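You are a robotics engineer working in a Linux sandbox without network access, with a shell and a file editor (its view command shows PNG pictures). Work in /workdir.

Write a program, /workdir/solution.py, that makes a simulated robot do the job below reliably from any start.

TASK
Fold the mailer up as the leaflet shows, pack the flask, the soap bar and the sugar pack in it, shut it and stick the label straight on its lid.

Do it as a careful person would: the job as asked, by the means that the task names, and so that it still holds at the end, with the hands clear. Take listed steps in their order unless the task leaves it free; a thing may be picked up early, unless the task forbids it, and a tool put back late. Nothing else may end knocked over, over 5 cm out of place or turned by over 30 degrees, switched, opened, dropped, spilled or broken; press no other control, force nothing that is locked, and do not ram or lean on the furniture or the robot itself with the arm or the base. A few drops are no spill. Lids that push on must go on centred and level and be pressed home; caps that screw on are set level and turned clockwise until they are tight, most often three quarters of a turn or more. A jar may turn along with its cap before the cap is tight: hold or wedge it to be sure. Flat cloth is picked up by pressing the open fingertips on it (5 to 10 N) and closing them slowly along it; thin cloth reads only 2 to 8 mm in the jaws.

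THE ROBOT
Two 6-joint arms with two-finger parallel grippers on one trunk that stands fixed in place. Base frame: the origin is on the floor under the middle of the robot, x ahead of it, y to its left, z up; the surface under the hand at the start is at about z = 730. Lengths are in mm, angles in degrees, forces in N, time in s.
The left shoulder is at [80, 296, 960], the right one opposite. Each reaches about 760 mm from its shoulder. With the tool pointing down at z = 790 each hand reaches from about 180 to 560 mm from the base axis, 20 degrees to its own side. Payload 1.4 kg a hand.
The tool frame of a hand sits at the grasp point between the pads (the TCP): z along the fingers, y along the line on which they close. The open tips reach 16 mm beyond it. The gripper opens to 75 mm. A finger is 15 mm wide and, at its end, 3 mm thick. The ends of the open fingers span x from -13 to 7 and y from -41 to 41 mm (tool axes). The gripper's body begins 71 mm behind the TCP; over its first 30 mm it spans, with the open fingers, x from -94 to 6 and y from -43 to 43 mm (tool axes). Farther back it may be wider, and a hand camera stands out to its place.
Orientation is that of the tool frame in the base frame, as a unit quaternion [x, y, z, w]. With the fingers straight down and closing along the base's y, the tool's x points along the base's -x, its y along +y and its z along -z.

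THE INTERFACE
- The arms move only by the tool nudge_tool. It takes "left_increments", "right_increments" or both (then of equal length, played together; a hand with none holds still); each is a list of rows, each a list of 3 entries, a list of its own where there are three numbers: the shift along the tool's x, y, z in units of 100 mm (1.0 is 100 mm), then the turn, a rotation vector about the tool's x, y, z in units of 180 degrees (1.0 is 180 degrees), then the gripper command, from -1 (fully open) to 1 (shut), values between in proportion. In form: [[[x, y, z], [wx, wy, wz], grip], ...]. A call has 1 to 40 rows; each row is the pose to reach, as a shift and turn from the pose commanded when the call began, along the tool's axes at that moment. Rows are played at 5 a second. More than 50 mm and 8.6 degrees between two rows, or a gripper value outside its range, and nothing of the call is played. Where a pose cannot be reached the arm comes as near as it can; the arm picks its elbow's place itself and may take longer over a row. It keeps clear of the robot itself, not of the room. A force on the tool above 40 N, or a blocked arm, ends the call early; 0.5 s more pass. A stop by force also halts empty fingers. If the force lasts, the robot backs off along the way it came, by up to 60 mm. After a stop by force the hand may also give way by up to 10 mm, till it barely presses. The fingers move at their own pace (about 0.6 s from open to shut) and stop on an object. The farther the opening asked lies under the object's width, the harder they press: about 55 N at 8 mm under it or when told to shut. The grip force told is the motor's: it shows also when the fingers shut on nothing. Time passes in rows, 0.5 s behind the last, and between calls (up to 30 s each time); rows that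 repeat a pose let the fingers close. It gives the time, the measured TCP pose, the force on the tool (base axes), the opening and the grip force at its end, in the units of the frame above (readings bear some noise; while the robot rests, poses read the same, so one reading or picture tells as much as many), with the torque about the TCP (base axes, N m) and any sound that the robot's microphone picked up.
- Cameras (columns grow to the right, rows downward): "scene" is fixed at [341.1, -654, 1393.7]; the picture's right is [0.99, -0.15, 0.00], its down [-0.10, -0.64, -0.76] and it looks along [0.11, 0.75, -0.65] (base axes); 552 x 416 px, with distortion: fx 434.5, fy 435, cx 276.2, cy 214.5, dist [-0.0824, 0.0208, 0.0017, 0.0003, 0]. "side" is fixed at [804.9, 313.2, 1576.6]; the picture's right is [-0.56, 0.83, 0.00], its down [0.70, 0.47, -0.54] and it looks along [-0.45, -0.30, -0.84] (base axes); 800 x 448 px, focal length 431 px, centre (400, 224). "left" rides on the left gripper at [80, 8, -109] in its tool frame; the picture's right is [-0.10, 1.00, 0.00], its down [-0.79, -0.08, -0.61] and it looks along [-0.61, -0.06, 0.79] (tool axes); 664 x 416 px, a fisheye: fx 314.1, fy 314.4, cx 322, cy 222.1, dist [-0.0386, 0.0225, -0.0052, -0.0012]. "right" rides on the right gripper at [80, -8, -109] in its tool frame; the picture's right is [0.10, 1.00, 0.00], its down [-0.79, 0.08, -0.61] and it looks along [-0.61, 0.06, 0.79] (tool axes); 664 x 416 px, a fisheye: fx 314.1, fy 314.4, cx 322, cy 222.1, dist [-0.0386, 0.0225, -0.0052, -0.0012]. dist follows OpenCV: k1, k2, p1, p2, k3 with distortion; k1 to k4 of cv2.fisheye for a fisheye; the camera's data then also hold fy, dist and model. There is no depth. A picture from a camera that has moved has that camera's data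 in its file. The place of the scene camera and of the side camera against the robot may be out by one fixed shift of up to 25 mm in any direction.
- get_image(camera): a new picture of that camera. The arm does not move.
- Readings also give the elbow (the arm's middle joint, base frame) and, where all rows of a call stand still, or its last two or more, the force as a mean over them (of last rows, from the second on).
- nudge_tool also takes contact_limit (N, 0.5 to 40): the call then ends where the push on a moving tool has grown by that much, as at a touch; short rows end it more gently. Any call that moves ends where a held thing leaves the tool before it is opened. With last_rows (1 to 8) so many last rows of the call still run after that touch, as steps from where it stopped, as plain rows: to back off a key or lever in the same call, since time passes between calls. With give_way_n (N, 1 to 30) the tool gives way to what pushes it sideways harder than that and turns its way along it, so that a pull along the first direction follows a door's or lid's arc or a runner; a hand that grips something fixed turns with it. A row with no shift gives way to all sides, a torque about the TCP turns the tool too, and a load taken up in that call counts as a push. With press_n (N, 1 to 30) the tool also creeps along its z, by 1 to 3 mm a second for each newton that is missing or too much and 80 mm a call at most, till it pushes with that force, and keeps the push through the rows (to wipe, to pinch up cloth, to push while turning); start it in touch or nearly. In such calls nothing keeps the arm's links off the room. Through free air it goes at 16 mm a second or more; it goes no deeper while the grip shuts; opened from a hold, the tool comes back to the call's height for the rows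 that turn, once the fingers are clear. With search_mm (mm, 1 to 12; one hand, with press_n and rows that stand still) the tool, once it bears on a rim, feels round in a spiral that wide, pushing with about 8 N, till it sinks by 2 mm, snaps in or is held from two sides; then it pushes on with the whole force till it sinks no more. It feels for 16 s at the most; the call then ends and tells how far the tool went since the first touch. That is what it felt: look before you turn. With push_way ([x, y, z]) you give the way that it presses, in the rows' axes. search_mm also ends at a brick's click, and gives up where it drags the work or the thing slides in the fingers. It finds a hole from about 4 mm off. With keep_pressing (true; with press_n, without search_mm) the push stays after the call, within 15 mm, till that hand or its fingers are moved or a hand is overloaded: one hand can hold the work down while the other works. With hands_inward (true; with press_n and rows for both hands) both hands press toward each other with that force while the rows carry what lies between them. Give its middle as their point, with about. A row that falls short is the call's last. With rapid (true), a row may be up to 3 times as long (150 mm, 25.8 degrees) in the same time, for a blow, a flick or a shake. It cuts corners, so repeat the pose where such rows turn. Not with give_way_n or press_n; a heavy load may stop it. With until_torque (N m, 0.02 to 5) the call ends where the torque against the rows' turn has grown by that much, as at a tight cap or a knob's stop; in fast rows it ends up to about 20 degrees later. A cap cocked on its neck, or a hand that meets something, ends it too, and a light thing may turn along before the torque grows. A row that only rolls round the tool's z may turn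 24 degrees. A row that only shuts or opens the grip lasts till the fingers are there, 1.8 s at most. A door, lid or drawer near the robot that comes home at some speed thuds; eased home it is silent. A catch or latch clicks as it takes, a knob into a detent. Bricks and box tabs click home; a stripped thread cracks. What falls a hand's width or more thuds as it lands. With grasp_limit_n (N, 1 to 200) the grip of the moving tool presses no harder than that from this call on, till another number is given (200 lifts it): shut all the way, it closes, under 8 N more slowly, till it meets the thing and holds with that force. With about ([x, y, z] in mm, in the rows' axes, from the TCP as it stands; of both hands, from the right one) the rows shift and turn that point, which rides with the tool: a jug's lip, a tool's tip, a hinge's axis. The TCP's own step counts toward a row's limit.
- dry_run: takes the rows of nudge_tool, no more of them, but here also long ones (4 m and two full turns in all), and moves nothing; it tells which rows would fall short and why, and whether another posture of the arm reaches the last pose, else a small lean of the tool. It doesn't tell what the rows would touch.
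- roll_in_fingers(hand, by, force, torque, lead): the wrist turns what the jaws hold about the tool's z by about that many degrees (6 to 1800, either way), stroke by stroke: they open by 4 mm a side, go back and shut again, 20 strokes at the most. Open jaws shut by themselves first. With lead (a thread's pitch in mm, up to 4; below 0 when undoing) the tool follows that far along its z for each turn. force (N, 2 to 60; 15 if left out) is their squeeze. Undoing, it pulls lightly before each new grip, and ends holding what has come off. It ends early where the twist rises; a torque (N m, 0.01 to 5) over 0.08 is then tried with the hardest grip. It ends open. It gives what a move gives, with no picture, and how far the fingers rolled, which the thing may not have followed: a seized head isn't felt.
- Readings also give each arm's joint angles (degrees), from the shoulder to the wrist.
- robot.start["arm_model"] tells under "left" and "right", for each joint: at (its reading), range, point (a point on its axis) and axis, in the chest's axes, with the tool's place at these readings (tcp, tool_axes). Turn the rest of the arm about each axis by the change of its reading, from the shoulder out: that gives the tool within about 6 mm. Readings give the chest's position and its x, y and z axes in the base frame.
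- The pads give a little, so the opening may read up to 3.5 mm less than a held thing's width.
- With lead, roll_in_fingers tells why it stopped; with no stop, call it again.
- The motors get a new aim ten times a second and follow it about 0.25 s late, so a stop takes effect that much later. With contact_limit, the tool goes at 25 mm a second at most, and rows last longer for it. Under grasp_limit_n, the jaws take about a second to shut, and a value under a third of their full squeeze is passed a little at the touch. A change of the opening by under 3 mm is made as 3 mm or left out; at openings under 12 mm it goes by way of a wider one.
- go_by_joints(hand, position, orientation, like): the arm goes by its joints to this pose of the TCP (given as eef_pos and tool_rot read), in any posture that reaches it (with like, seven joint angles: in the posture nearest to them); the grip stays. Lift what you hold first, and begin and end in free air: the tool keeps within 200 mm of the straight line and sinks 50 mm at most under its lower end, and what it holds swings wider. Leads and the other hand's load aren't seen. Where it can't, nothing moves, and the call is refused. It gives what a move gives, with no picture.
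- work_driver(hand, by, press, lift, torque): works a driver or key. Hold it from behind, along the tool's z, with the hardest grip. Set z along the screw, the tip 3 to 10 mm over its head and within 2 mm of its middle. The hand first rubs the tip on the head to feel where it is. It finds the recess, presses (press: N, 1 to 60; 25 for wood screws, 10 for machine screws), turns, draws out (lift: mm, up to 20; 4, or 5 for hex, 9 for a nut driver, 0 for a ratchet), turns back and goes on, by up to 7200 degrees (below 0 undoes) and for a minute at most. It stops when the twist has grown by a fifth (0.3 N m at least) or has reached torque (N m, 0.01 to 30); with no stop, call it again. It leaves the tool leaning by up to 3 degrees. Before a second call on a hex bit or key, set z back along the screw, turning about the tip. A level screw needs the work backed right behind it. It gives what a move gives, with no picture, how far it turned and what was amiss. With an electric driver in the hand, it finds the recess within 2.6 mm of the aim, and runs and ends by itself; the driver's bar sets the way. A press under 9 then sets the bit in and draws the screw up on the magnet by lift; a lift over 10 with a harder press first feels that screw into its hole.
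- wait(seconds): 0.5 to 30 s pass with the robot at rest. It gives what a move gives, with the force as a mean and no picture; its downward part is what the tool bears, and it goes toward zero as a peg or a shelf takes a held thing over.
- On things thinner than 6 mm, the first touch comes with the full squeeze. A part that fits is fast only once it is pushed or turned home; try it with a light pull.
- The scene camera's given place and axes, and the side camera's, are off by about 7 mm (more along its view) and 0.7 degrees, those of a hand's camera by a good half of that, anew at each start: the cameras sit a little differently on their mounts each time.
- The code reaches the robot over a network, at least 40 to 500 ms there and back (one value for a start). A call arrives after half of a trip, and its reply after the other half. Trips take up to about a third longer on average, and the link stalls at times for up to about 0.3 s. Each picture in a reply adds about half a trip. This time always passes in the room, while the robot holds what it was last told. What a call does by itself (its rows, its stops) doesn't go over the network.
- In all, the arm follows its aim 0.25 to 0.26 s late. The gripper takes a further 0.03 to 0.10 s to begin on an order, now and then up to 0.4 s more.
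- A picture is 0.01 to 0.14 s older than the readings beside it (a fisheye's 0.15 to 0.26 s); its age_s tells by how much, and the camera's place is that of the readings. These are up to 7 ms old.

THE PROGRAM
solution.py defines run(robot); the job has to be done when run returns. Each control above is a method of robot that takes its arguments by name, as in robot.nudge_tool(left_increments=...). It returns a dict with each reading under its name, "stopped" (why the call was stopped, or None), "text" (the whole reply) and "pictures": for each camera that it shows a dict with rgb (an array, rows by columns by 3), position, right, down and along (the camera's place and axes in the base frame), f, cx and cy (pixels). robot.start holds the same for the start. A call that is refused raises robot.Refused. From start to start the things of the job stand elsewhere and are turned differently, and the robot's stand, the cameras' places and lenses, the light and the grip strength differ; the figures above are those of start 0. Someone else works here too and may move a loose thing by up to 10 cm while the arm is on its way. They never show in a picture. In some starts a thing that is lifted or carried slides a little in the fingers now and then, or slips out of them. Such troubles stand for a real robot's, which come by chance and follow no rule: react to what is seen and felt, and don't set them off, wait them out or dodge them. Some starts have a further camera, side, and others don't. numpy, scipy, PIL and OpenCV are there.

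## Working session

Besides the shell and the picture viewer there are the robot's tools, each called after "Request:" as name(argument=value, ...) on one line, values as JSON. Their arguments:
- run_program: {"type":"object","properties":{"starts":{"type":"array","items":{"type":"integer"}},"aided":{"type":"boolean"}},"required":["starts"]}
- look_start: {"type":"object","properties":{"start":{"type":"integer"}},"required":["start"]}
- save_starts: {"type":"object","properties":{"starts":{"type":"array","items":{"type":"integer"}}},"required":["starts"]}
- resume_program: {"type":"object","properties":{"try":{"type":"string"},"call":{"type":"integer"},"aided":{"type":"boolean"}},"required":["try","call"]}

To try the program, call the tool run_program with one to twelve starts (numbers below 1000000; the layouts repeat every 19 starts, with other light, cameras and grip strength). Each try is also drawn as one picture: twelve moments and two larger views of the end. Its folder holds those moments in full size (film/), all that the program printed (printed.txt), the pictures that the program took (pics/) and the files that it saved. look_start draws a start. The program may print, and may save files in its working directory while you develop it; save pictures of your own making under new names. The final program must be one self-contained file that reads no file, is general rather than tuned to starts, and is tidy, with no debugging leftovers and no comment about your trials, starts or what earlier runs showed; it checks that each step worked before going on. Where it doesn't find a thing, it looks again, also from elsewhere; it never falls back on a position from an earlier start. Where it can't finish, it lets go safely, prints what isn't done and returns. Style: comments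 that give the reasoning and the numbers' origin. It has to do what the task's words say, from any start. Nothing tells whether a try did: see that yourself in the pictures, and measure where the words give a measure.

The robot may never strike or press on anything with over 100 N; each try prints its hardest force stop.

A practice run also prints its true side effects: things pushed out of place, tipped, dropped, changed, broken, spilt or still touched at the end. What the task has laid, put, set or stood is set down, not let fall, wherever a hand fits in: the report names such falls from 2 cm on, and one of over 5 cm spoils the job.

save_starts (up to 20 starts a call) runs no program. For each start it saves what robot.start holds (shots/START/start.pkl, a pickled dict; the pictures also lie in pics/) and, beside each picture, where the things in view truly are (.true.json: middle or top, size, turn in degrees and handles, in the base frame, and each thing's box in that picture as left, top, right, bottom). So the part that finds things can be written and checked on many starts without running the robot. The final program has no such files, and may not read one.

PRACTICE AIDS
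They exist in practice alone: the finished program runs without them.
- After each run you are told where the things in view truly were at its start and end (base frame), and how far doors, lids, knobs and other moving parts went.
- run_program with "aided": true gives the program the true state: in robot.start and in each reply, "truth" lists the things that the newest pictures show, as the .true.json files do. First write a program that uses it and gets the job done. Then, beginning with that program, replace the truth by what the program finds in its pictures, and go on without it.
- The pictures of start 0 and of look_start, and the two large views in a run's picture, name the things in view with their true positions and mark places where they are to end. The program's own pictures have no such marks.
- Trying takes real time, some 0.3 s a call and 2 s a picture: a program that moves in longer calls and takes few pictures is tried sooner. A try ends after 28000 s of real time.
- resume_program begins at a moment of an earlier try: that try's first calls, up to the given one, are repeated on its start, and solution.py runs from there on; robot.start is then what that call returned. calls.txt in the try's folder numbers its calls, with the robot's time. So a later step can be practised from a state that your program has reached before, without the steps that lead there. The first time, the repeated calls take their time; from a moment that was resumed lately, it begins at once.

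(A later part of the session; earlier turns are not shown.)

```bash
cd /workdir && sed -n '/def hold_lid/,$p' src/fold.py; ls runs/088_start8/ runs/088_start8/film | head -40
```

```text
    def hold_lid(self, hand):
        """Pinch across a flat wing's crease, below the reach of the tuck flap."""
        s = SIDES[hand]

        def place(height, slope, flip):
            return self.lid_pose((s * 74, height), 90 + s * (90 + slope), flip)

        def rating(*option):
            return self.rate(hand, [(place(*option) @ pose([0, 0, -85]), 40), (place(*option), 40)], cards=[self.card()] * 2)

        option = self.choose([(160, 25, s), (168, 25, -s), (160, 15, s), (168, 40, -s)], rating, 'the lid')
        self.park(other(hand))
        self.pinch(hand, lambda: place(*option), back=85)

    # The front fingertip's way over a flap: how far beyond the crease and ahead of the lid it is (mm),
    # and its push in these two directions (N). The creases take about 0.3 and 0.1 N m.
    TUCK = ((70, 30, 0, 0), (38, 30, 0, 0), (25, 36, 0, 0), (10, 39, -2, 0), (0, 40, -4.5, 0), (-5, 40, -5.5, 0))
    WING = ((72, -18, 0, 0), (40, -18, 0, 0), (35, 20, -1.3, 2.2), (20, 35, -2.2, 1.3), (0, 40, -2.5, 0), (-20, 35, -2.2, -1.3), (-38, 35, 0, 0))

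    def fold_flap(self, hand, name, grips, way, peak=None):
        """One finger pushes a flap over and the jaws slide astride the fold; closing, they bring it to the peak angle.
        A grip is the place along the crease, and the fingers' heading and flip."""
        panel, width, depth = PANELS[name], 44, 38

        def place(along, heading, flip, beyond, ahead, opening=width):
            slope = abs(np.tan(np.radians(heading))) if 'wing' in name else 0      # a wing is too narrow to be crossed aslant
            spot = panel.at + beyond * panel.out + (along + slope * beyond) * np.abs(panel.axis)
            return self.lid_pose(spot[:2], heading, flip, ahead - opening / 2)

        def rating(*grip):
            return self.rate(hand, [(place(*grip, *way[k][:2]), width) for k in (0, 1, -1)], self.posture(other(hand)),
                             [self.card()] * 2 + [self.card({name: 140})])

        grip = self.choose(grips, rating, f'the {name}')
        self.approach(hand, lambda: place(*grip, *way[0][:2]), width)
        lid = panel_poses(self.tracker.M, self.tracker.angles)['lid'][:3, :3]
        for beyond, ahead, outwards, forwards in way[1:]:
            self.go(hand, place(*grip, beyond, ahead), speed=6, push=lid @ (outwards * panel.out + forwards * UP))
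        if peak:
            shut = CARD + depth * np.tan(np.radians(180 - peak))
            self.go(hand, place(*grip, -depth, shut - CARD / 2, shut), opening=[shut], speed=5, grasp_limit_n=200, hold=4)
        self.dwell()
        if peak:
            self.go(hand, place(*grip, -30, 65, 75), place(*grip, 25, 65, 75), opening=[75, 75], speed=8)
        else:
            self.go(hand, place(*grip, 20, 38), place(*grip, 60, 34), speed=8)

    def turn_tuck(self, hand):
        """A push from behind would move the soft arms sooner than this long crease, so the flap is first turned in a pinch."""
        s = SIDES[hand]

        def place(pitch, angle):
            return self.pinch_pose('tuck', (s * 50, 275), -90 - s * pitch, s, {'tuck': angle})

        def rating(pitch):
            return self.rate(hand, [(place(pitch, 0) @ pose([0, 0, -65]), 40), (place(pitch, 80), 3)], self.posture(other(hand)))

        pitch, = self.choose([(55,), (45,), (35,)], rating, 'the tuck flap')
        self.pinch(hand, lambda: place(pitch, self.tracker.angles['tuck']))
        self.go(hand, *[place(pitch, angle) for angle in np.linspace(self.tracker.angles['tuck'], 80, 5)[1:]], speed=8)
        self.dwell()
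        self.go(hand, place(pitch, 62), place(pitch, 46), speed=8)
        self.let_go(hand)
        self.look(hand, moved=4, changed={'tuck': 46})

    def fold_tuck(self, hand):
        s = SIDES[hand]
        self.fold_flap(hand, 'tuck', [(s * 50, -90 - s * pitch, s) for pitch in (40, 50, 60)], self.TUCK)
        self.look(hand, moved=4, changed={'tuck': 64, 'lid': 0}, spread=4)

    def fold_wing(self, side):
        s = SIDES[side]
        self.fold_flap(side, side + ' wing', [(Y, 90 + s * (90 + slope), flip * s) for Y, slope, flip in
                                              ((170, 10, 1), (175, 20, 1), (180, 18, -1))], self.WING, 160)
        self.look(side, moved=4, changed={side + ' wing': 96, 'lid': 0}, spread=2, otherwise={side + ' wing': 12})

    # The angles of lid and tuck flap, the hand's lean towards the front, its opening, and its push to the back and upwards (N).
    NIP = ((12, 64, 0, 54, -0.7, -1), (23, 72, 0, 54, -0.3, -1.8), (24, 86, -4, 54, 1.2, -3.4), (21, 98, -8, 54, 2, -4.6),
           (18, 110, -12, 54, 2.7, -6), (18, 112, -12, 40, 2.7, -6))
    SHUT = ((20, 112, -12, 40, 0.8, -3.5), (32, 112, -2, 40, 1, -3), (45, 112, 11, 40, 1.1, -2.6), (58, 112, 24, 40, 1.2, -2.4),
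            (68, 112, 32, 40, 1.2, -2.2))

    def shut(self, hand):
        """Only the tuck flap's spring keeps the lid shut, so it is folded no further than it must be to pass the front wall.
        One fingertip pushes it down, the jaws nip the fold, and so they lead it into the box."""
        s = SIDES[hand]

        def place(pitch, lid, tuck, lean, opening):
            R = rot('x', lean) @ upright(-90 + s * 90, pitch)
            tip = [5, -np.sign(R[1, 1]) * opening / 2, 16]
            flap = panel_poses(np.eye(4), {'back': 90, 'lid': lid, 'tuck': tuck})['tuck']
            return self.at(apply(flap, [0, PANELS['tuck'].at[1] + 36, 0]), R, tip), opening, tip

        def first(pitch):
            return place(pitch, self.tracker.angles['lid'], self.tracker.angles['tuck'], 0, 54)[0]

        def rating(pitch):
            return self.rate(hand, [(pose(30 * UP) @ first(pitch), 54)] + [place(pitch, *step[:4])[:2] for step in self.SHUT[::2]])

        def held_up(tip):
            return apply(inv(self.tracker.M) @ self.arms[hand].true_pose(), tip)[2] > 72

        pitch, = self.choose([(20,), (30,), (40,), (50,)], rating, 'the lid')
        self.approach(hand, lambda: pose(30 * UP) @ first(pitch), 54)
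        self.creep(hand, first(pitch), 30 * UP)
        for *state, back, up in self.NIP + self.SHUT:
            T, opening, tip = place(pitch, *state)
            self.go(hand, T, opening=[opening], speed=6, push=self.tracker.M[:3, :3] @ [0, back, up], point=tip, grasp_limit_n=200)
        for angle, lean, opening, force in ((70, 30, 60, 2.5), (73, -10, 60, 3), (90, -10, 60, 5), (90, -10, 60, 10)):
            R = rot('x', lean) @ upright(-90 + s * 90, pitch)
            tip = [5, np.sign(R[1, 1]) * opening / 2, 16]
            lid = panel_poses(np.eye(4), {'back': 90, 'lid': angle})['lid']
            self.go(hand, self.at(apply(lid, [0, PANELS['tuck'].at[1] - 34, 0]), R, tip), opening=[opening], speed=6, push=-force * UP, point=tip)
        self.dwell()
        # A wing that has landed on an item holds the lid 15 mm up. That is hard to see from above, but the finger feels it.
        for aside in (3, -3, 3, -3):
            if held_up(tip):
                self.go(hand, self.here(hand), push=-3 * UP, point=tip)
                self.go(hand, self.here(hand), push=self.tracker.M[:3, :3] @ [aside, 0, -14], point=tip, hold=8)
        angles = {'lid': 77, 'tuck': 99} if held_up(tip) else {'lid': 91, 'tuck': 88}
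        self.go(hand, self.here(hand))
        self.go(hand, pose(90 * UP) @ self.here(hand))
        self.look(hand, 'scene', moved=8, changed=angles, spread=1, otherwise={'lid': 50, 'tuck': 70})
runs/088_start8/:
calls.txt
film
film.png
log.txt
log0.pkl
log1.pkl
log2.pkl
log3.pkl
mark_0.pkl
mark_1.pkl
mark_10.pkl
mark_11.pkl
mark_12.pkl
mark_13.pkl
mark_14.pkl
mark_15.pkl
mark_16.pkl
mark_17.pkl
mark_2.pkl
mark_3.pkl
mark_4.pkl
mark_5.pkl
mark_6.pkl
mark_7.pkl
mark_8.pkl
mark_9.pkl
mark_end.pkl
pics
printed.txt
solution.py

runs/088_start8/film:
00_0s.png
01_61s.png
02_219s.png
03_452s.png
04_772s.png
05_1037s.png
06_1528s.png
```

```bash
cd /workdir && cat /tmp/sh2.py; python3 /tmp/sh2.py 88 2>&1 | cut -c1-250; cat tools/calls.py | head -40
```

```text
import sys,re; sys.path.insert(0,'/workdir/tools')
from fast import *
def f(run):
    R=Run(run); out=[]
    for n,l in lines(run,r'look ls .*li~91 tu~88')[:1]:
        s=f'{run:6s}{n:5d}'
        k=lines(run,'DONE 15')[0][0]
        for kk in (k,n-27):
            TT=R.TT[kk-R.n0]; M=tpose(TT['mailer'])
            for it in ITEMS: s+=f" {it[:4]}{apply(inv(M),TT[it]['centre']).round()}{wrap(TT[it]['yaw']-TT['mailer']['yaw']):.0f} t{TT[it].get('tilt')}"
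            s+='\n     '
        a=R.S[n][0]
        if a['lid']<85:
          for p in ('tuck','left wing','right wing'):
            P=card_points(np.eye(4),a,[p]); s+=f' {p} {P[P[:,2].argmin()].round()} {a[p]:.0f}'
        out.append(s)
    return '\n'.join(out)
each(f,sys.argv[1] if len(sys.argv)==2 else sys.argv[1:])
88:3    752 soap[54. 15. 13.]91 t0 suga[-47.  22.  13.]-90 t0 flas[ 1.  7. 13.]-91 t0
      soap[56. 20. 13.]89 t0 suga[-54.  23.  13.]-90 t0 flas[-3. 11. 13.]-90 t0
     
88:8    862 soap[55.  9. 13.]-91 t0 suga[-55.  16.  13.]-93 t0 flas[-0.  7. 13.]-90 t0
      soap[56. 11. 13.]-91 t0 suga[-56.  18.  13.]-93 t0 flas[-1.  9. 13.]-90 t0
      tuck [ 66. -86. 101.] 66 left wing [-88.  14.  49.] 96 right wing [88. 14. 49.] 96
88:19   700 soap[56. 14. 13.]-89 t0 suga[-54.   8.  13.]-92 t0 flas[ 1.  6. 13.]-91 t0
      soap[56. 15. 13.]-88 t0 suga[-55.   8.  13.]-91 t0 flas[-0.  6. 13.]-90 t0
     
88:20   663 soap[60. 13. 13.]90 t0 suga[-55.   8.  13.]-91 t0 flas[ 2. 12. 13.]90 t0
      soap[60. 11. 13.]90 t0 suga[-55.   6.  13.]-91 t0 flas[ 2.  9. 13.]90 t0
     
88:23   760 soap[56. 14. 13.]-90 t0 suga[-55.  17.  13.]-93 t0 flas[ 1.  9. 13.]-91 t0
      soap[55. 15. 13.]-89 t0 suga[-55.  17.  13.]-93 t0 flas[-0. 10. 13.]-90 t0
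     
88:30   968 soap[57. 17. 13.]89 t0 suga[-54.  11.  13.]90 t0 flas[ 1. 11. 13.]-91 t0
      soap[57. 17. 13.]89 t0 suga[-55.  11.  13.]90 t0 flas[ 1. 10. 13.]-90 t0
     
88:32   782 soap[56. 10. 13.]90 t0 suga[-56.  10.  13.]88 t0 flas[ 0.  9. 13.]-90 t0
      soap[57. 11. 13.]90 t0 suga[-56.  10.  13.]88 t0 flas[ 1.  9. 13.]-90 t0
     
88:44   696 soap[58. 12. 13.]-89 t0 suga[-55.  15.  13.]88 t0 flas[ 1.  8. 13.]90 t0
      soap[58. 10. 13.]-89 t0 suga[-56.  14.  13.]88 t0 flas[ 1.  7. 13.]90 t0
     
88:48   728 soap[55. 18. 13.]91 t0 suga[-56.  14.  13.]88 t0 flas[-1.  8. 13.]91 t0
      soap[56. 18. 13.]91 t0 suga[-54.  13.  13.]88 t0 flas[ 1.  8. 13.]91 t0
     
88:52   704 soap[54. 11. 13.]91 t0 suga[-59.  10.  13.]-93 t0 flas[-2.  7. 13.]-90 t0
      soap[53. 10. 13.]90 t0 suga[-59.  10.  13.]-93 t0 flas[-3.  6. 13.]-91 t0
     
88:55   819 soap[58. 15. 13.]-89 t0 suga[-55.  15.  13.]-93 t0 flas[ 1. 11. 13.]90 t0
      soap[60. 14. 13.]-89 t0 suga[-57.  15.  13.]-93 t0 flas[ 2.  9. 13.]90 t0
     
"""calls.py RUN lo hi: fingertips in the true mailer frame (gauge-corrected) and what changed, call by call"""
import sys,re; sys.path.insert(0,'/workdir/tools')
from lib import *
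run,lo,hi=sys.argv[1],int(sys.argv[2]),int(sys.argv[3]); S=states(run); TT=truths(run); b=up(bot_from(run,'end')); n0=min(S); last={}; m0=None
def short(k): return ''.join(w[0] for w in k.split()) if ' ' in k else {'lid':'lid'}.get(k,k[:2])
ref=int(sys.argv[4]) if len(sys.argv)>4 else lo
set_state(b,S[ref][1]); G=b.tracker.M@inv(tpose(TT[ref-n0]['mailer']))
for n in range(lo,min(hi,max(S))+1):
    ang,ex,r,nm,kw=S[n]; m=TT[n-n0]['mailer']; s=''
    if nm=='nudge_tool':
        h='left' if 'left_increments' in kw else 'right'; a=b.arms[h]; set_state(b,ex); q=np.array(r[h+'_joint angles'])[a.USED]
        p=apply(inv(G@tpose(m))@a.true_pose(q,0),TIP); s=f"{h[0]} {p[0]:.0f},{p[1]:.0f},{p[2]:.0f} w{r[h+'_grip_width']:.0f}"
    M=(*m['centre'][:2],m['yaw'],m['tilt']); ch=[]
    if m0 is None or np.abs(np.subtract(M,m0)).max()>1.5: ch.append('M%d,%d,%d'%M[:3]+(f' t{M[3]}' if M[3] else '')); m0=M
    for k,v in ang.items():
        if abs(v-last.get(k,0))>=2.5: ch.append(f'{short(k)}={v:.0f}'); last[k]=v
    odd=[l[:230] for l in r['text'].split('\n') if 'out of reach' in l or 'heard' in l]
    if ch or odd or (s and os.environ.get('ALL')): print(n,s,*ch,*odd)
```

```bash
cd /workdir && export OMP_NUM_THREADS=1; ALL=1 python3 tools/calls.py 88:8 788 900 | cut -c1-200; echo; ALL=1 python3 tools/calls.py 88:52 680 705 | cut -c1-200
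```

```text
788 r 445,-64,224 w35 M361,69,-88 ba=90 rbe=90 li=96 rw=96 ro=90 lt=83 lbe=90 lw=96 rt=82 tu=67 fr=89 ri=98 rfe=90 lo=90 lfe=90
789 l 9,49,225 w54
791 l 4,53,226 w54
792 l 4,53,210 w54
793 l 1,50,193 w54 tu=76
794 l 1,27,186 w54 lid=7
795 l 1,8,168 w54 lid=13 tu=90
796 l 0,14,156 w54 tu=103
797 l 0,25,149 w54 lid=9 tu=114
798 l 1,36,141 w54 lid=5 tu=128
799 l 3,35,140 w40 tu=135
800 l 3,32,140 w40
801 l 3,21,135 w40 M349,70,-88 lid=14
802 l 3,8,125 w40 lid=25
803 l 3,-4,110 w40 lid=39
804 l 4,-11,91 w41 lid=54
805 l 5,-16,88 w60 M345,70,-88 lid=50 tu=115
806 l 5,-5,100 w60 M343,69,-88 lid=45 tu=124
807 l 6,-9,95 w61 lid=53
808 l 6,-9,95 w61
810 l 6,-8,95 w61
811 l 7,-8,95 w61
812 l 6,-8,95 w61
813 l 2,-10,92 w61
814 l 6,-8,95 w61
815 l 6,-8,94 w61
816 l 5,-7,95 w61
817 l 1,-10,92 w61
818 l 5,-7,95 w61
819 l -0,-18,144 w60 M337,68,-88 lid=33 tu=82
820 l -3,-22,163 w60
827 l -316,-24,224 w60
828 l -6,-74,189 w75
832 l -314,-24,225 w75
833 r -5,-76,192 w75
837 r 444,-39,223 w75
838 l 0,-15,173 w54
840 l -1,-14,175 w54
841 l -1,-14,160 w54
842 l 1,-12,149 w54
843 l -3,19,184 w54
844 l -2,2,167 w54
845 l -3,3,152 w54
846 l -3,11,146 w54 tu=100
847 l -2,7,140 w54 M361,66,-86
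848 l -1,-1,141 w40 M366,66,-86 lid=35 tu=104
849 l -2,-9,139 w40 tu=95
850 l -3,-24,133 w40 lid=43 tu=84
851 l -4,-35,122 w40 M361,66,-86 lid=51
852 l -4,-45,105 w40 M359,66,-86 lid=61
853 l -4,-51,87 w40 lid=70
854 l -2,-57,82 w60 M351,67,-86 tu=81
855 l -5,-62,92 w60 lid=77
856 l -3,-65,78 w60 lid=86 tu=60
857 l -3,-65,78 w60 tu=57
858  tu=52
859 l -3,-65,77 w60
860 l -5,-66,164 w60 lid=54 tu=66
863 l -318,-27,224 w60
864 l -6,-73,190 w75
868 l -316,-27,223 w75
869 r -8,-74,192 w75
873 r 441,-69,224 w75
874 l 5,-43,143 w54
876 l 4,-41,143 w54
877 l 3,-41,128 w54
878 l 3,-42,113 w54 lid=58
879 l 1,18,184 w54 lid=54
880 l -1,2,166 w54
881 l -0,7,150 w54
882 l 1,24,143 w54
883 l 1,41,135 w54
884 l 2,36,135 w40
885 l 2,24,135 w40
886 l -0,1,130 w40
887 l -1,-16,117 w40 lid=64
888 l -1,-27,101 w40 lid=77
889 l -1,-32,86 w40 lid=85 tu=62
890 l -0,-27,91 w59 M347,64,-85 tu=57
891 l -6,-37,91 w60 M339,63,-82 lid=74 tu=70
892 l -5,-41,77 w60 lid=85 tu=62
893 l -5,-41,77 w60 tu=60
895 l -4,-41,77 w60 tu=57
896 l -6,-39,163 w60 lid=54 tu=66
899 l -322,9,225 w60
900 l -12,-73,189 w75

680 l 7,56,228 w54 M330,18,-97 fr=91 ro=90 rfe=90 rt=81 ba=90 rbe=90 ri=98 lfe=90 li=96 lo=90 lt=84 lbe=90 lw=97 tu=60 rw=97
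682 l 5,56,229 w54
683 l 6,56,216 w54
684 l 5,55,200 w54 tu=65
685 l 6,26,189 w54 lid=10 tu=68
686 l 6,9,173 w54 lid=19 tu=78
687 l 3,11,157 w54 tu=95
688 l 4,18,150 w54 tu=109
689 l 3,23,145 w54 tu=116
690 l 4,18,149 w41
691 l 6,13,147 w40
692 l 5,-1,138 w40 lw=94 lid=28
693 l 5,-16,123 w40 lid=41
694 l 5,-27,105 w40 lid=54
695 l 5,-37,82 w40 lid=70 tu=110
696 l 4,-42,81 w60 lid=66 tu=104
697 l 3,-40,93 w60 lid=71
698 l 5,-46,69 w60 lid=91 tu=88
699 l 4,-46,69 w60
701 l 5,-45,70 w60
702 l 1,-48,164 w60
705 l -354,-69,226 w60
```

```bash
cd /workdir && export OMP_NUM_THREADS=1; cat /tmp/sh.py; cat tools/fast.py; python3 /tmp/sh.py 88 2>&1 | cut -c1-250; python3 /tmp/sh.py 86 2>&1 | cut -c1-250
```

```text
import sys,re; sys.path.insert(0,'/workdir/tools')
from fast import *
def f(run):
    R=Run(run); out=[]
    for n,l in lines(run,r'look ls .*li~91 tu~88'):
        R.ref(n-26); s=f'{run:6s}{n:5d}'
        for i in range(n-int(os.environ.get('K',9)),n-1):
            if R.S[i][3]=='get_image': continue
            w=R.width(i,'left'); a,b=sorted([R.tip(i,'left',[0,sg*w/2,16]) for sg in (1,-1)],key=lambda p:p[1])
            s+=f" |{a[1]:.0f},{a[2]:.0f};{b[1]:.0f},{b[2]:.0f} "+'/'.join(map(str,R.ang(i,'lid','tuck')))
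        out.append(s+f" w{R.ang(n-30,'left wing','right wing','tuck')}")
    return '\n'.join(out)
each(f,sys.argv[1] if len(sys.argv)==2 else sys.argv[1:])
"""logs without decoding pictures; per-call records"""
import sys,re; sys.path.insert(0,'/workdir/tools')
import lib
from lib import *
from multiprocessing import Pool
@functools.lru_cache(2)
def rawlog(run): return sum([pickle.load(open(f,'rb')) for f in sorted(glob.glob(folder(run)+'/log?.pkl'))],[])
lib.log=rawlog
def runs(n): return sorted([f"{n}:{d.split('start')[-1]}" for d in glob.glob(f'/workdir/runs/{int(n):03d}_start*')],key=lambda r:int(r.split(':')[1]))
def lines(run,pat): return [(int(re.match(r'\[(\d+)',l)[1]),l.strip()) for l in open(folder(run)+'/log.txt') if re.match(r'\[\d',l) and re.search(pat,l)]
class Run:
    def __init__(s,run): s.name=run; s.S=states(run); s.TT=truths(run); s.b=up(bot_from(run,'end')); s.n0=min(s.S)
    def ref(s,n):
        set_state(s.b,s.S[n][1]); s.G=s.b.tracker.M@inv(tpose(s.TT[n-s.n0]['mailer']))
    def hand(s,n): return 'left' if 'left_increments' in s.S[n][4] else 'right' if 'right_increments' in s.S[n][4] else None
    def pose(s,n,h):
        ang,ex,r,nm,kw=s.S[n]; a=s.b.arms[h]; set_state(s.b,ex); return inv(s.G@tpose(s.TT[n-s.n0]['mailer']))@a.true_pose(np.array(r[h+'_joint angles'])[a.USED],0)
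    def tip(s,n,h,p=TIP): return apply(s.pose(n,h),p)
    def ang(s,n,*k): return [round(s.S[n][0].get(x,0)) for x in k]
    def width(s,n,h): return s.S[n][2][h+'_grip_width']
def each(f,n):
    with Pool(2) as p:
        for r in p.imap(f,runs(n) if not isinstance(n,list) else n):
            if r: print(r,flush=True)
88:3    752 |-44,72;-10,94 66/124 |-58,66;-6,96 64/105 |-58,101;1,93 65/104 |-67,73;-7,64 91/88 |-67,74;-7,64 91/88 |-67,74;-7,64 91/88 |-65,75;-6,66 91/88 |-66,171;-6,162 91/88 w[94, 95, 67]
88:8    862 |-68,76;-35,98 70/81 |-84,67;-31,97 70/81 |-92,98;-33,87 77/81 |-95,83;-36,73 86/60 |-95,83;-36,72 86/57 |-96,81;-37,71 86/52 |-95,82;-36,72 86/52 |-96,169;-36,158 54/66 w[96, 96, 82]
88:8    898 |-49,75;-15,97 85/62 |-52,74;-3,107 86/57 |-67,96;-9,86 74/70 |-71,83;-13,72 85/62 |-71,82;-13,71 86/60 |-71,82;-13,71 86/57 |-71,83;-12,72 86/57 |-69,168;-11,157 54/66 w[96, 96, 66]
88:19   700 |-57,72;-23,93 69/109 |-70,67;-19,98 65/104 |-73,99;-14,91 70/103 |-79,73;-21,64 91/88 |-80,73;-21,64 91/88 |-79,73;-21,64 91/88 |-78,74;-19,65 91/88 |-83,167;-24,157 91/88 w[97, 97, 64]
88:20   663 |-58,69;-24,90 72/104 |-74,62;-21,91 71/102 |-73,99;-14,90 71/102 |-82,74;-24,64 91/88 |-82,74;-24,64 91/88 |-82,74;-24,64 91/88 |-81,76;-22,66 91/88 |-77,174;-18,165 91/88 w[98, 97, 60]
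88:23   760 |-43,78;-9,100 63/122 |-59,69;-7,100 62/104 |-54,103;6,96 62/104 |-62,74;-3,66 91/89 |-62,74;-2,66 91/89 |-62,74;-2,66 91/88 |-64,75;-4,67 91/88 |-69,171;-9,162 91/88 w[97, 97, 56]
88:30   968 |-51,74;-18,96 65/122 |-68,65;-15,95 64/104 |-69,103;-9,94 66/104 |-77,75;-17,65 91/88 |-78,75;-18,65 91/88 |-78,75;-18,65 91/88 |-76,76;-16,66 91/88 |-76,172;-16,161 91/88 w[96, 97, 60]
88:32   782 |-54,72;-20,93 70/106 |-67,66;-15,96 66/104 |-69,100;-10,91 70/103 |-75,73;-16,64 91/88 |-75,73;-16,64 91/88 |-75,73;-16,64 91/88 |-75,74;-16,65 91/88 |-77,170;-18,160 91/88 w[95, 98, 61]
88:44   696 |-59,72;-25,93 70/106 |-75,65;-23,95 69/103 |-75,101;-16,92 70/103 |-83,75;-24,65 91/88 |-84,75;-24,65 91/88 |-84,75;-24,65 91/88 |-81,76;-22,67 91/88 |-83,169;-24,160 91/88 w[97, 98, 60]
88:48   728 |-41,77;-8,99 62/124 |-60,66;-7,97 64/104 |-60,104;1,95 64/104 |-68,76;-7,66 90/90 |-68,76;-8,66 90/90 |-68,76;-8,66 90/90 |-67,77;-6,68 90/90 |-69,170;-9,160 90/90 w[96, 96, 56]
88:52   704 |-61,71;-26,92 70/110 |-75,66;-23,96 66/104 |-77,98;-17,89 71/102 |-82,74;-22,65 91/88 |-83,74;-23,65 91/88 |-83,74;-23,65 91/88 |-82,75;-22,66 91/88 |-84,169;-24,159 91/88 w[97, 97, 60]
88:55   819 |-44,76;-10,98 64/125 |-60,67;-9,97 63/107 |-61,102;-2,94 66/104 |-69,75;-10,66 91/88 |-69,75;-10,66 91/88 |-69,75;-10,66 91/88 |-68,76;-9,67 91/88 |-68,173;-9,164 91/88 w[96, 95, 70]
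86:2    838 |-54,71;-20,92 70/108 |-69,67;-17,97 65/104 |-69,103;-10,94 67/104 |-77,73;-18,64 91/88 |-77,74;-18,64 91/88 |-77,74;-18,64 91/88 |-76,75;-17,65 91/88 |-78,173;-19,163 91/88 w[96, 97, 56]
86:5    779 |-58,72;-24,93 70/108 |-73,68;-21,98 66/104 |-71,102;-11,94 67/104 |-80,75;-21,65 91/88 |-81,75;-21,65 91/88 |-81,75;-21,65 91/88 |-79,76;-20,67 91/88 |-80,172;-21,162 91/88 w[99, 98, 57]
86:8    863 |-48,76;-14,99 64/114 |-66,66;-14,97 65/104 |-67,104;-8,95 67/104 |-73,90;-14,81 77/100 |-73,90;-13,81 77/100 |-73,90;-14,81 77/100 |-73,90;-13,81 78/99 |-77,170;-17,160 77/100 w[99, 97, 59]
86:9    939 |-52,72;-18,92 70/110 |-67,66;-15,96 67/104 |-67,101;-8,92 69/103 |-74,74;-15,65 91/88 |-74,74;-15,65 91/88 |-74,74;-15,65 91/88 |-73,75;-13,66 91/88 |-78,166;-18,156 91/88 w[98, 98, 66]
86:15   881 |-54,73;-20,95 68/110 |-69,66;-17,97 65/104 |-76,101;-16,91 70/103 |-80,91;-21,81 77/100 |-79,91;-20,81 77/100 |-79,90;-20,81 78/99 |-80,91;-21,81 78/99 |-80,169;-20,159 78/99 w[97, 98, 60]
86:15   917 |-48,64;-14,85 92/88 |-76,56;-23,84 91/88 |-80,94;-21,82 91/88 |-84,75;-25,63 91/88 |-84,75;-25,63 91/88 |-84,75;-25,63 91/88 |-84,76;-25,64 91/88 |-77,170;-18,160 91/88 w[97, 98, 99]
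86:26   777 |-53,74;-21,95 70/108 |-71,69;-19,99 66/104 |-69,102;-10,93 69/103 |-78,74;-19,66 91/88 |-78,74;-18,65 91/88 |-78,74;-18,65 91/88 |-77,75;-18,67 91/88 |-79,174;-20,165 91/88 w[98, 96, 60]
86:31   725 |-53,77;-19,98 66/110 |-67,70;-15,101 63/104 |-63,104;-4,97 63/104 |-73,76;-13,68 89/90 |-74,74;-15,65 91/88 |-74,74;-15,65 91/88 |-73,75;-14,67 91/88 |-76,173;-17,164 91/88 w[95, 98, 63]
86:35   756 |-52,70;-19,91 72/106 |-72,62;-20,92 71/103 |-75,95;-16,86 75/101 |-79,73;-20,64 91/88 |-78,73;-19,64 91/88 |-78,73;-19,64 91/88 |-78,74;-19,65 91/88 |-80,168;-21,159 91/88 w[98, 97, 60]
```

```bash
cd /workdir && export OMP_NUM_THREADS=1; cat > /tmp/sh3.py <<'EOF'
import sys,re; sys.path.insert(0,'/workdir/tools')
from fast import *
def f(run):
    R=Run(run); out=[]
    k=lines(run,'DONE 17')
    if not k: return
    for n,l in [x for x in lines(run,r'\] lid \d+ [-\d.]+$') if x[0]>=k[0][0]][:1]:
        # first call with contact_limit after n
        c=next(i for i in range(n,n+20) if 'contact_limit' in R.S[i][4]) if any('contact_limit' in R.S[i][4] for i in range(n,n+20)) else None
        c=next(i for i in range(n,n+25) if R.S[i][4].get('grasp_limit_n')==200)
        R.ref(c-1); M0=tpose(R.TT[c-1-R.n0]['mailer']); s=f'{run:6s}{c:4d} M{M0[0,3]:.0f},{M0[1,3]:.0f},{yaw(M0):.0f} tu{R.ang(c-1,"tuck")[0]} li{R.ang(c-1,"lid")[0]} b{R.ang(c-1,"back")[0]}'
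        for i in range(c,c+11):
            w=R.width(i,'left'); a,b=sorted([R.tip(i,'left',[0,sg*w/2,16]) for sg in (1,-1)],key=lambda p:p[1])
            d=(inv(M0)@tpose(R.TT[i-R.n0]['mailer']))[1,3]
            s+=f" |{a[1]:.0f},{a[2]:.0f} "+'/'.join(map(str,R.ang(i,'lid','tuck')))+(f' d{d:.0f}' if abs(d)>1.5 else '')
        out.append(s)
    return '\n'.join(out)
each(f,sys.argv[1] if len(sys.argv)==2 else sys.argv[1:])
EOF
python3 /tmp/sh3.py 88; python3 /tmp/sh3.py 86; sed -n '/    def go(/,/    def anchor/p' src/bot.py
```

```text
88:3   681 M385,-62,-99 tu62 li1 b90 |0,191 10/68 |-18,175 15/82 |-13,161 11/101 |-2,152 6/116 |9,144 4/128 |16,143 4/136 |13,143 5/135 d-5 |4,137 12/136 d-20 |-3,125 17/139 d-20 |-10,109 26/139 d-20 |-13,89 35/139 d-20
88:8   794 M361,69,-88 tu76 li0 b90 |-1,186 7/78 |-20,168 13/90 |-15,157 13/103 |-4,152 9/114 |8,145 5/128 |13,143 4/135 |10,143 5/134 |-1,134 14/134 d-12 |-13,120 25/135 d-12 |-24,101 39/135 d-12 |-29,79 54/137 d-12
88:19  680 M380,50,-81 tu66 li0 b90 |1,189 9/70 |-20,171 13/86 |-15,156 13/102 |-5,150 10/114 |-2,149 9/116 |-1,154 13/116 d2 |-0,153 13/116 d2 |-2,154 13/116 d2 |-17,141 24/116 d2 |-33,123 37/116 d2 |-45,98 52/115 d2
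88:20  643 M390,-15,-88 tu65 li1 b90 |-1,189 10/69 |-23,171 14/85 |-13,158 12/102 |-3,152 8/114 |0,151 8/116 |1,153 14/116 |-1,154 14/116 |-17,141 24/116 |-24,134 30/116 |-33,123 37/116 |-46,97 55/112
88:23  741 M361,37,-91 tu62 li0 b90 |3,190 10/65 |-15,174 18/76 |-11,162 18/94 |-4,158 17/108 |9,152 13/127 |10,148 12/132 |3,147 12/127 |-11,136 21/126 |-24,121 33/126 d-2 |-35,101 46/125 d-2 |-44,78 63/122 d-2
88:30  949 M363,52,-90 tu68 li0 b89 |1,190 9/69 |-18,173 17/78 |-15,160 18/94 |-8,155 16/107 |4,149 13/123 |8,148 11/129 |3,147 12/126 |-9,138 20/126 d-5 |-24,121 33/126 d-5 |-35,100 46/125 d-5 |-45,74 65/122 d-4
88:32  762 M351,43,-90 tu64 li0 b90 |0,188 9/69 |-19,171 14/84 |-14,158 14/100 |-2,152 10/114 |0,151 8/116 |5,156 11/116 |5,156 11/116 |-3,155 16/110 |-19,140 27/112 |-35,120 40/112 |-46,96 54/111
88:44  677 M401,-9,-88 tu63 li0 b90 |0,190 10/68 |-19,173 20/76 |-16,160 20/93 |-10,155 19/104 |-0,152 17/116 |-2,151 19/116 |-6,156 19/109 |-22,139 30/111 |-38,119 43/112 |-48,95 57/111 |-54,72 70/106 d2
88:48  708 M359,47,-91 tu62 li1 b90 |0,189 10/66 |-18,172 19/75 |-15,162 19/91 |-7,156 18/105 |6,150 14/123 |7,144 12/130 |4,145 12/128 |-9,135 22/128 d-4 |-24,118 34/128 d-4 |-33,98 47/127 d-4 |-41,77 62/124 d-4
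88:52  685 M330,18,-97 tu65 li0 b90 |0,189 10/68 |-18,172 19/78 |-16,159 21/95 |-8,153 19/109 |-3,150 18/116 |-1,153 18/116 |-6,151 18/115 |-20,138 28/117 |-35,119 41/116 |-45,96 54/116 |-54,71 70/110
88:55  737 M378,54,-89 tu63 li0 b89 |-1,190 10/67 |-21,171 15/84 |-12,161 13/100 |-2,154 9/114 |10,147 6/129 |16,142 5/137 |11,142 6/136 d-2 |4,135 12/137 d-18 |-5,123 20/139 d-18 |-14,106 32/141 d-18 |-17,85 44/143 d-18
86:2   819 M371,44,-89 tu57 li0 b90 |1,191 10/63 |-18,172 20/73 |-16,161 21/88 |-10,157 19/100 |1,152 16/116 |1,153 17/116 |-5,151 18/115 |-19,139 27/115 |-34,119 40/115 |-45,97 53/114 |-53,71 70/108
86:5   760 M374,-1,-89 tu52 li1 b90 |-1,191 11/65 |-19,174 18/76 |-15,161 19/93 |-7,156 17/107 |-0,153 15/116 |-1,153 16/116 |-4,153 16/116 |-19,141 27/114 |-35,121 40/114 |-45,99 53/114 |-54,72 70/108
86:8   844 M352,68,-77 tu65 li0 b90 |-0,186 10/70 |-20,169 20/79 |-15,161 20/91 |-8,156 17/103 |2,153 15/116 |-4,148 19/116 |-7,149 19/116 |-22,135 29/116 |-35,115 42/116 |-44,93 55/115 |-48,76 64/114
86:9   919 M349,80,-81 tu71 li0 b90 |-2,189 6/76 |-20,172 12/86 |-13,159 12/101 |-4,152 9/113 |-0,151 8/116 |5,157 10/116 |6,156 10/116 |-1,156 13/112 |-17,140 26/116 |-33,120 39/116 |-43,98 53/115
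86:15  862 M325,25,-78 tu70 li0 b90 |1,189 8/70 |-18,171 17/80 |-17,159 19/94 |-10,155 17/104 |-1,150 15/116 |0,152 15/116 |-2,152 15/116 |-18,139 26/116 |-33,119 38/116 |-43,97 52/116 |-51,73 68/110
86:26  758 M387,21,-90 tu61 li0 b90 |1,191 10/65 |-17,174 19/76 |-13,161 19/95 |-6,156 18/108 |0,153 16/116 |-1,153 17/116 d4 |-4,153 17/116 d4 |-19,139 28/116 d4 |-33,121 40/116 d4 |-44,99 53/116 d4 |-52,74 70/108 d4
86:31  705 M366,-1,-93 tu64 li0 b90 |-0,190 9/69 |-21,172 13/86 |-12,160 11/102 |-2,154 8/114 |3,154 7/116 |2,154 12/116 d2 |-2,153 13/116 d2 |-18,141 24/116 d2 |-33,122 37/116 d2 |-44,100 51/116 d2 |-44,99 51/116 d2
86:35  736 M367,17,-94 tu63 li0 b90 |1,191 9/66 |-17,174 14/82 |-13,158 15/101 |-5,150 8/115 |0,150 8/116 |3,156 13/116 |4,156 13/116 |1,156 13/116 |-14,143 23/116 |-30,125 36/116 |-46,99 53/113 d2
    def go(self, hand, *path, opening=None, speed=20, **options):
        """Lead the hand through these poses in straight lines; speed is in mm per row (5 rows a second).
        The opening is one value, set at once, or a list with a value for each pose."""
        arm = self.arms[hand]
        path = [self.here(hand), *path]
        opening = arm.opening if opening is None else opening
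        stops = [opening] * len(path) if np.isscalar(opening) else [arm.opening, *opening]
        joints, openings = [], []
        for A, B, a, b in zip(path, path[1:], stops, stops[1:]):
            length, angle = gap(A, B)
            count = int(max(length / speed, abs(b - a) / speed, angle / min(5, speed / 2))) + 1
            if len(path) == 2 and (arm.push.any() or options.get('push') is not None):
                count = max(count, 4)
            for t in np.arange(1, count + 1) / count:
                joints.append(arm.solve(between(A, B, t)))
                openings.append(a + t * (b - a))
        worst = min(joints, key=arm.leeway)
        if arm.leeway(worst) < -2:
            raise Failure(f'the {hand} hand cannot reach that far (joints {worst.round()})')
        self.follow(hand, joints, openings, **options)

    def creep(self, hand, T, back):
        """Come to a pose in two equal legs from `back` away; the first shows how far each joint trails here."""
        arm = self.arms[hand]
        self.go(hand, pose(back) @ T, hold=0)
        before = arm.goal
        self.go(hand, pose(np.divide(back, 2)) @ T, speed=6)
        for j in np.flatnonzero(np.abs(arm.goal - before) > 0.4):
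            forward = arm.goal[j] > before[j]
            arm.lag[int(forward), j] = np.clip((arm.told[j] - arm.q[j]) * (1 if forward else -1), 0.2, 2)
        self.go(hand, T, speed=6)

    # ------------------------------------------------------------ keeping clear

    def posture(self, hand, T=None, opening=None, tip=None):
        """An arm's balls, as commanded and as they truly are: now, or with its hand at T and, if a tip
        is given, pressing down with it."""
        arm = self.arms[hand]
        if T is None:
            return balls(arm, arm.told, arm.opening), placed(arm, arm.goal, arm.opening)[1]
        q = arm.solve(T, 1)
        read, true = placed(arm, q, opening, T)
        return read if tip is None else balls(arm, q + arm.give(q, PRESS, tip), opening), true

    def spare(self, body, beside=None, card=None, touching=False, but=()):
        """The room (mm) that an arm has beyond what it needs: from the robot's stand, the table, the things
        on it, the other arm (beside) and the card (a k-d tree). Touching lets the fingers off the last and the table."""
        read, true = body
        free = true[2 * len(ROUGH_FINGER):] if touching else true
        room = [np.maximum(read[:, 0] - PLATFORM[0], read[:, 2] - PLATFORM[1]) - read[:, 3], free[:, 2] - free[:, 3] - TABLE - 8]
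        room += [thing.distance(true[:, :3]) - true[:, 3] - 8 for name, thing in self.things.items() if name not in but]
        if beside is not None:
            room += [distance(read, beside[0]) - GUARD, distance(true, beside[1]) - 15]
        if card is not None:
            room.append(card.query(free[:, :3], distance_upper_bound=120)[0] - free[:, 3] - (4 if touching else 12))
        return min(np.min(r) for r in room)

    def card(self, angles=None, M=None):
        return cKDTree(card_points(self.tracker.M if M is None else M, {**self.tracker.angles, **(angles or {})}))

    def clearance(self, M):
        """How far the card would be from feeder and leaflet, with the mailer at this pose."""
        points = card_points(M, self.tracker.angles)
        return min([np.inf] + [thing.distance(points).min() for name, thing in self.things.items() if name not in ITEMS])

    def rate(self, hand, keys, beside=None, cards=None, but=()):
        """How well a hand fits these poses and openings: 1 with room to spare, below 0 not at all."""
        arm = self.arms[hand]
        worst = min(1, *[(arm.leeway(arm.solve(key[0], 0)) - 1.5) / 10 for key in keys])
        for key, card in zip(keys, cards or [None] * len(keys)):
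            if worst > self.to_beat:
                worst = min(worst, self.spare(self.posture(hand, *key), beside, card, True, but) / 15)
        return worst

    def best(self, options, rating):
        """The first option that rates well, or else the best one; and its rating."""
        outer, best, highest = self.to_beat, options[0], -np.inf
        for option in options:
            self.to_beat = highest
            score = rating(*option)
            if score > highest:
                best, highest = option, score
            if highest > 0.7:
                break
        self.to_beat = outer
        return best, highest

    def choose(self, options, rating, what, least=-0.3):
        option, score = self.best(options, rating)
        self.check(score > least, f'no hand can get at {what}')
        return option

    def travel(self, hand, T, opening=None, speed=30):
        """Go to T through free air, by the joints, round whatever is in the way."""
        arm = self.arms[hand]
        if arm.adrift:
            self.anchor(hand)
        opening = arm.opening if opening is None else opening
        start, end = arm.goal, arm.solve(T)
        if arm.leeway(end) < -2:
            raise Failure(f'the {hand} hand cannot reach that far (joints {end.round()})')
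        beside, card, wide = self.posture(other(hand)), self.card(), max(opening, arm.opening)

        def spare(q):
            return self.spare(placed(arm, q, wide), beside, card)

        def steps(a, b, size):
            return np.linspace(a, b, int(span(a, b) / size) + 2)[1:]

        def free(a, b):
            # Where the hand starts or ends close to something, the way must lead straight off it.
            return all(spare(q) > min(0, *[room + 0.2 * span(q, at) for at, room in ends]) - 2 for q in steps(a, b, 15))

        ends = [(q, spare(q)) for q in (start, end)]
        stops = route(arm, start, end, free)
        joints = np.vstack([steps(a, b, speed) for a, b in zip(stops, stops[1:])])
        self.follow(hand, list(joints), [opening] * len(joints))

    def approach(self, hand, place, opening=None):
        """Travel to the pose that place() gives and have a look; once more if the mailer has moved meanwhile."""
        for _ in range(3):
            T = place()
            self.travel(hand, T, opening)
            self.look(hand)
            if gap(T, place())[0] < 15:
                return
        raise Failure('the mailer does not keep still')

    def park(self, hand):
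        T = pose([310, 380 if hand == 'left' else -380, 970], DOWN)
        if gap(T, self.arms[hand].true_pose())[0] > 30:
            self.travel(hand, T)

    # ------------------------------------------------------------ getting one's bearings

    # Poses of the left hand (the right one's mirror them) from which it looks at the blank: x, y from the blank,
    # height, and bearing, pitch and lean. They work each joint through the range in which it is used later.
    VIEWS = ((330, 60, 210, 180, 0, 0), (450, 220, 150, 90, 25, 0), (330, 130, 140, 180, 10, 40), (340, 60, 130, 100, 25, 30),
             (400, 40, 130, 220, -10, 0), (330, 90, 130, 180, 20, -20), (420, 200, 140, 80, 0, -20))

    def find_mailer(self):
        """Find the blank, and measure each arm's errors on it."""
        for hand in HANDS:
            self.park(hand)
        score, M = max((find_blank(self.picture(name)) for name in ('scene', *HANDS)), key=lambda found: found[0])
        if score < 0.3:
            raise Failure('the flat mailer is not to be seen')
        self.tracker.put(M)
        self.first_look('scene')
        for hand, s in zip(HANDS, (1, -1)):
            good = 0
            for x, y, z, bearing, pitch, lean in self.VIEWS:
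                T = pose([x, s * (y + np.clip(s * self.tracker.M[1, 3], 0, 120)), TABLE + z], upright(s * bearing, pitch, s * lean))
                if self.rate(hand, [(T, 75)]) > 0:
                    self.travel(hand, T, 75)
                    good += bool(self.glance(hand) if good > 2 else self.first_look(hand))
            if good < 3:
                raise Failure(f'the {hand} camera does not make out the mailer')
            self.park(hand)

    def first_look(self, name):
        """A look from a camera whose place is so uncertain that the blank has to be searched for."""
        picture = self.picture(name)
        score, M = find_blank(picture)
        off = gap(M, self.tracker.M) if score else (np.inf, 0)
        if off[0] < 120 and off[1] < 15:
            picture.T = self.tracker.M @ inv(M) @ picture.T
            self.gains[name] = white_balance(picture, card_points(self.tracker.M, {}))
            picture.colour = picture.rgb * self.gains[name]
        return self.tracker.observe(picture)
```

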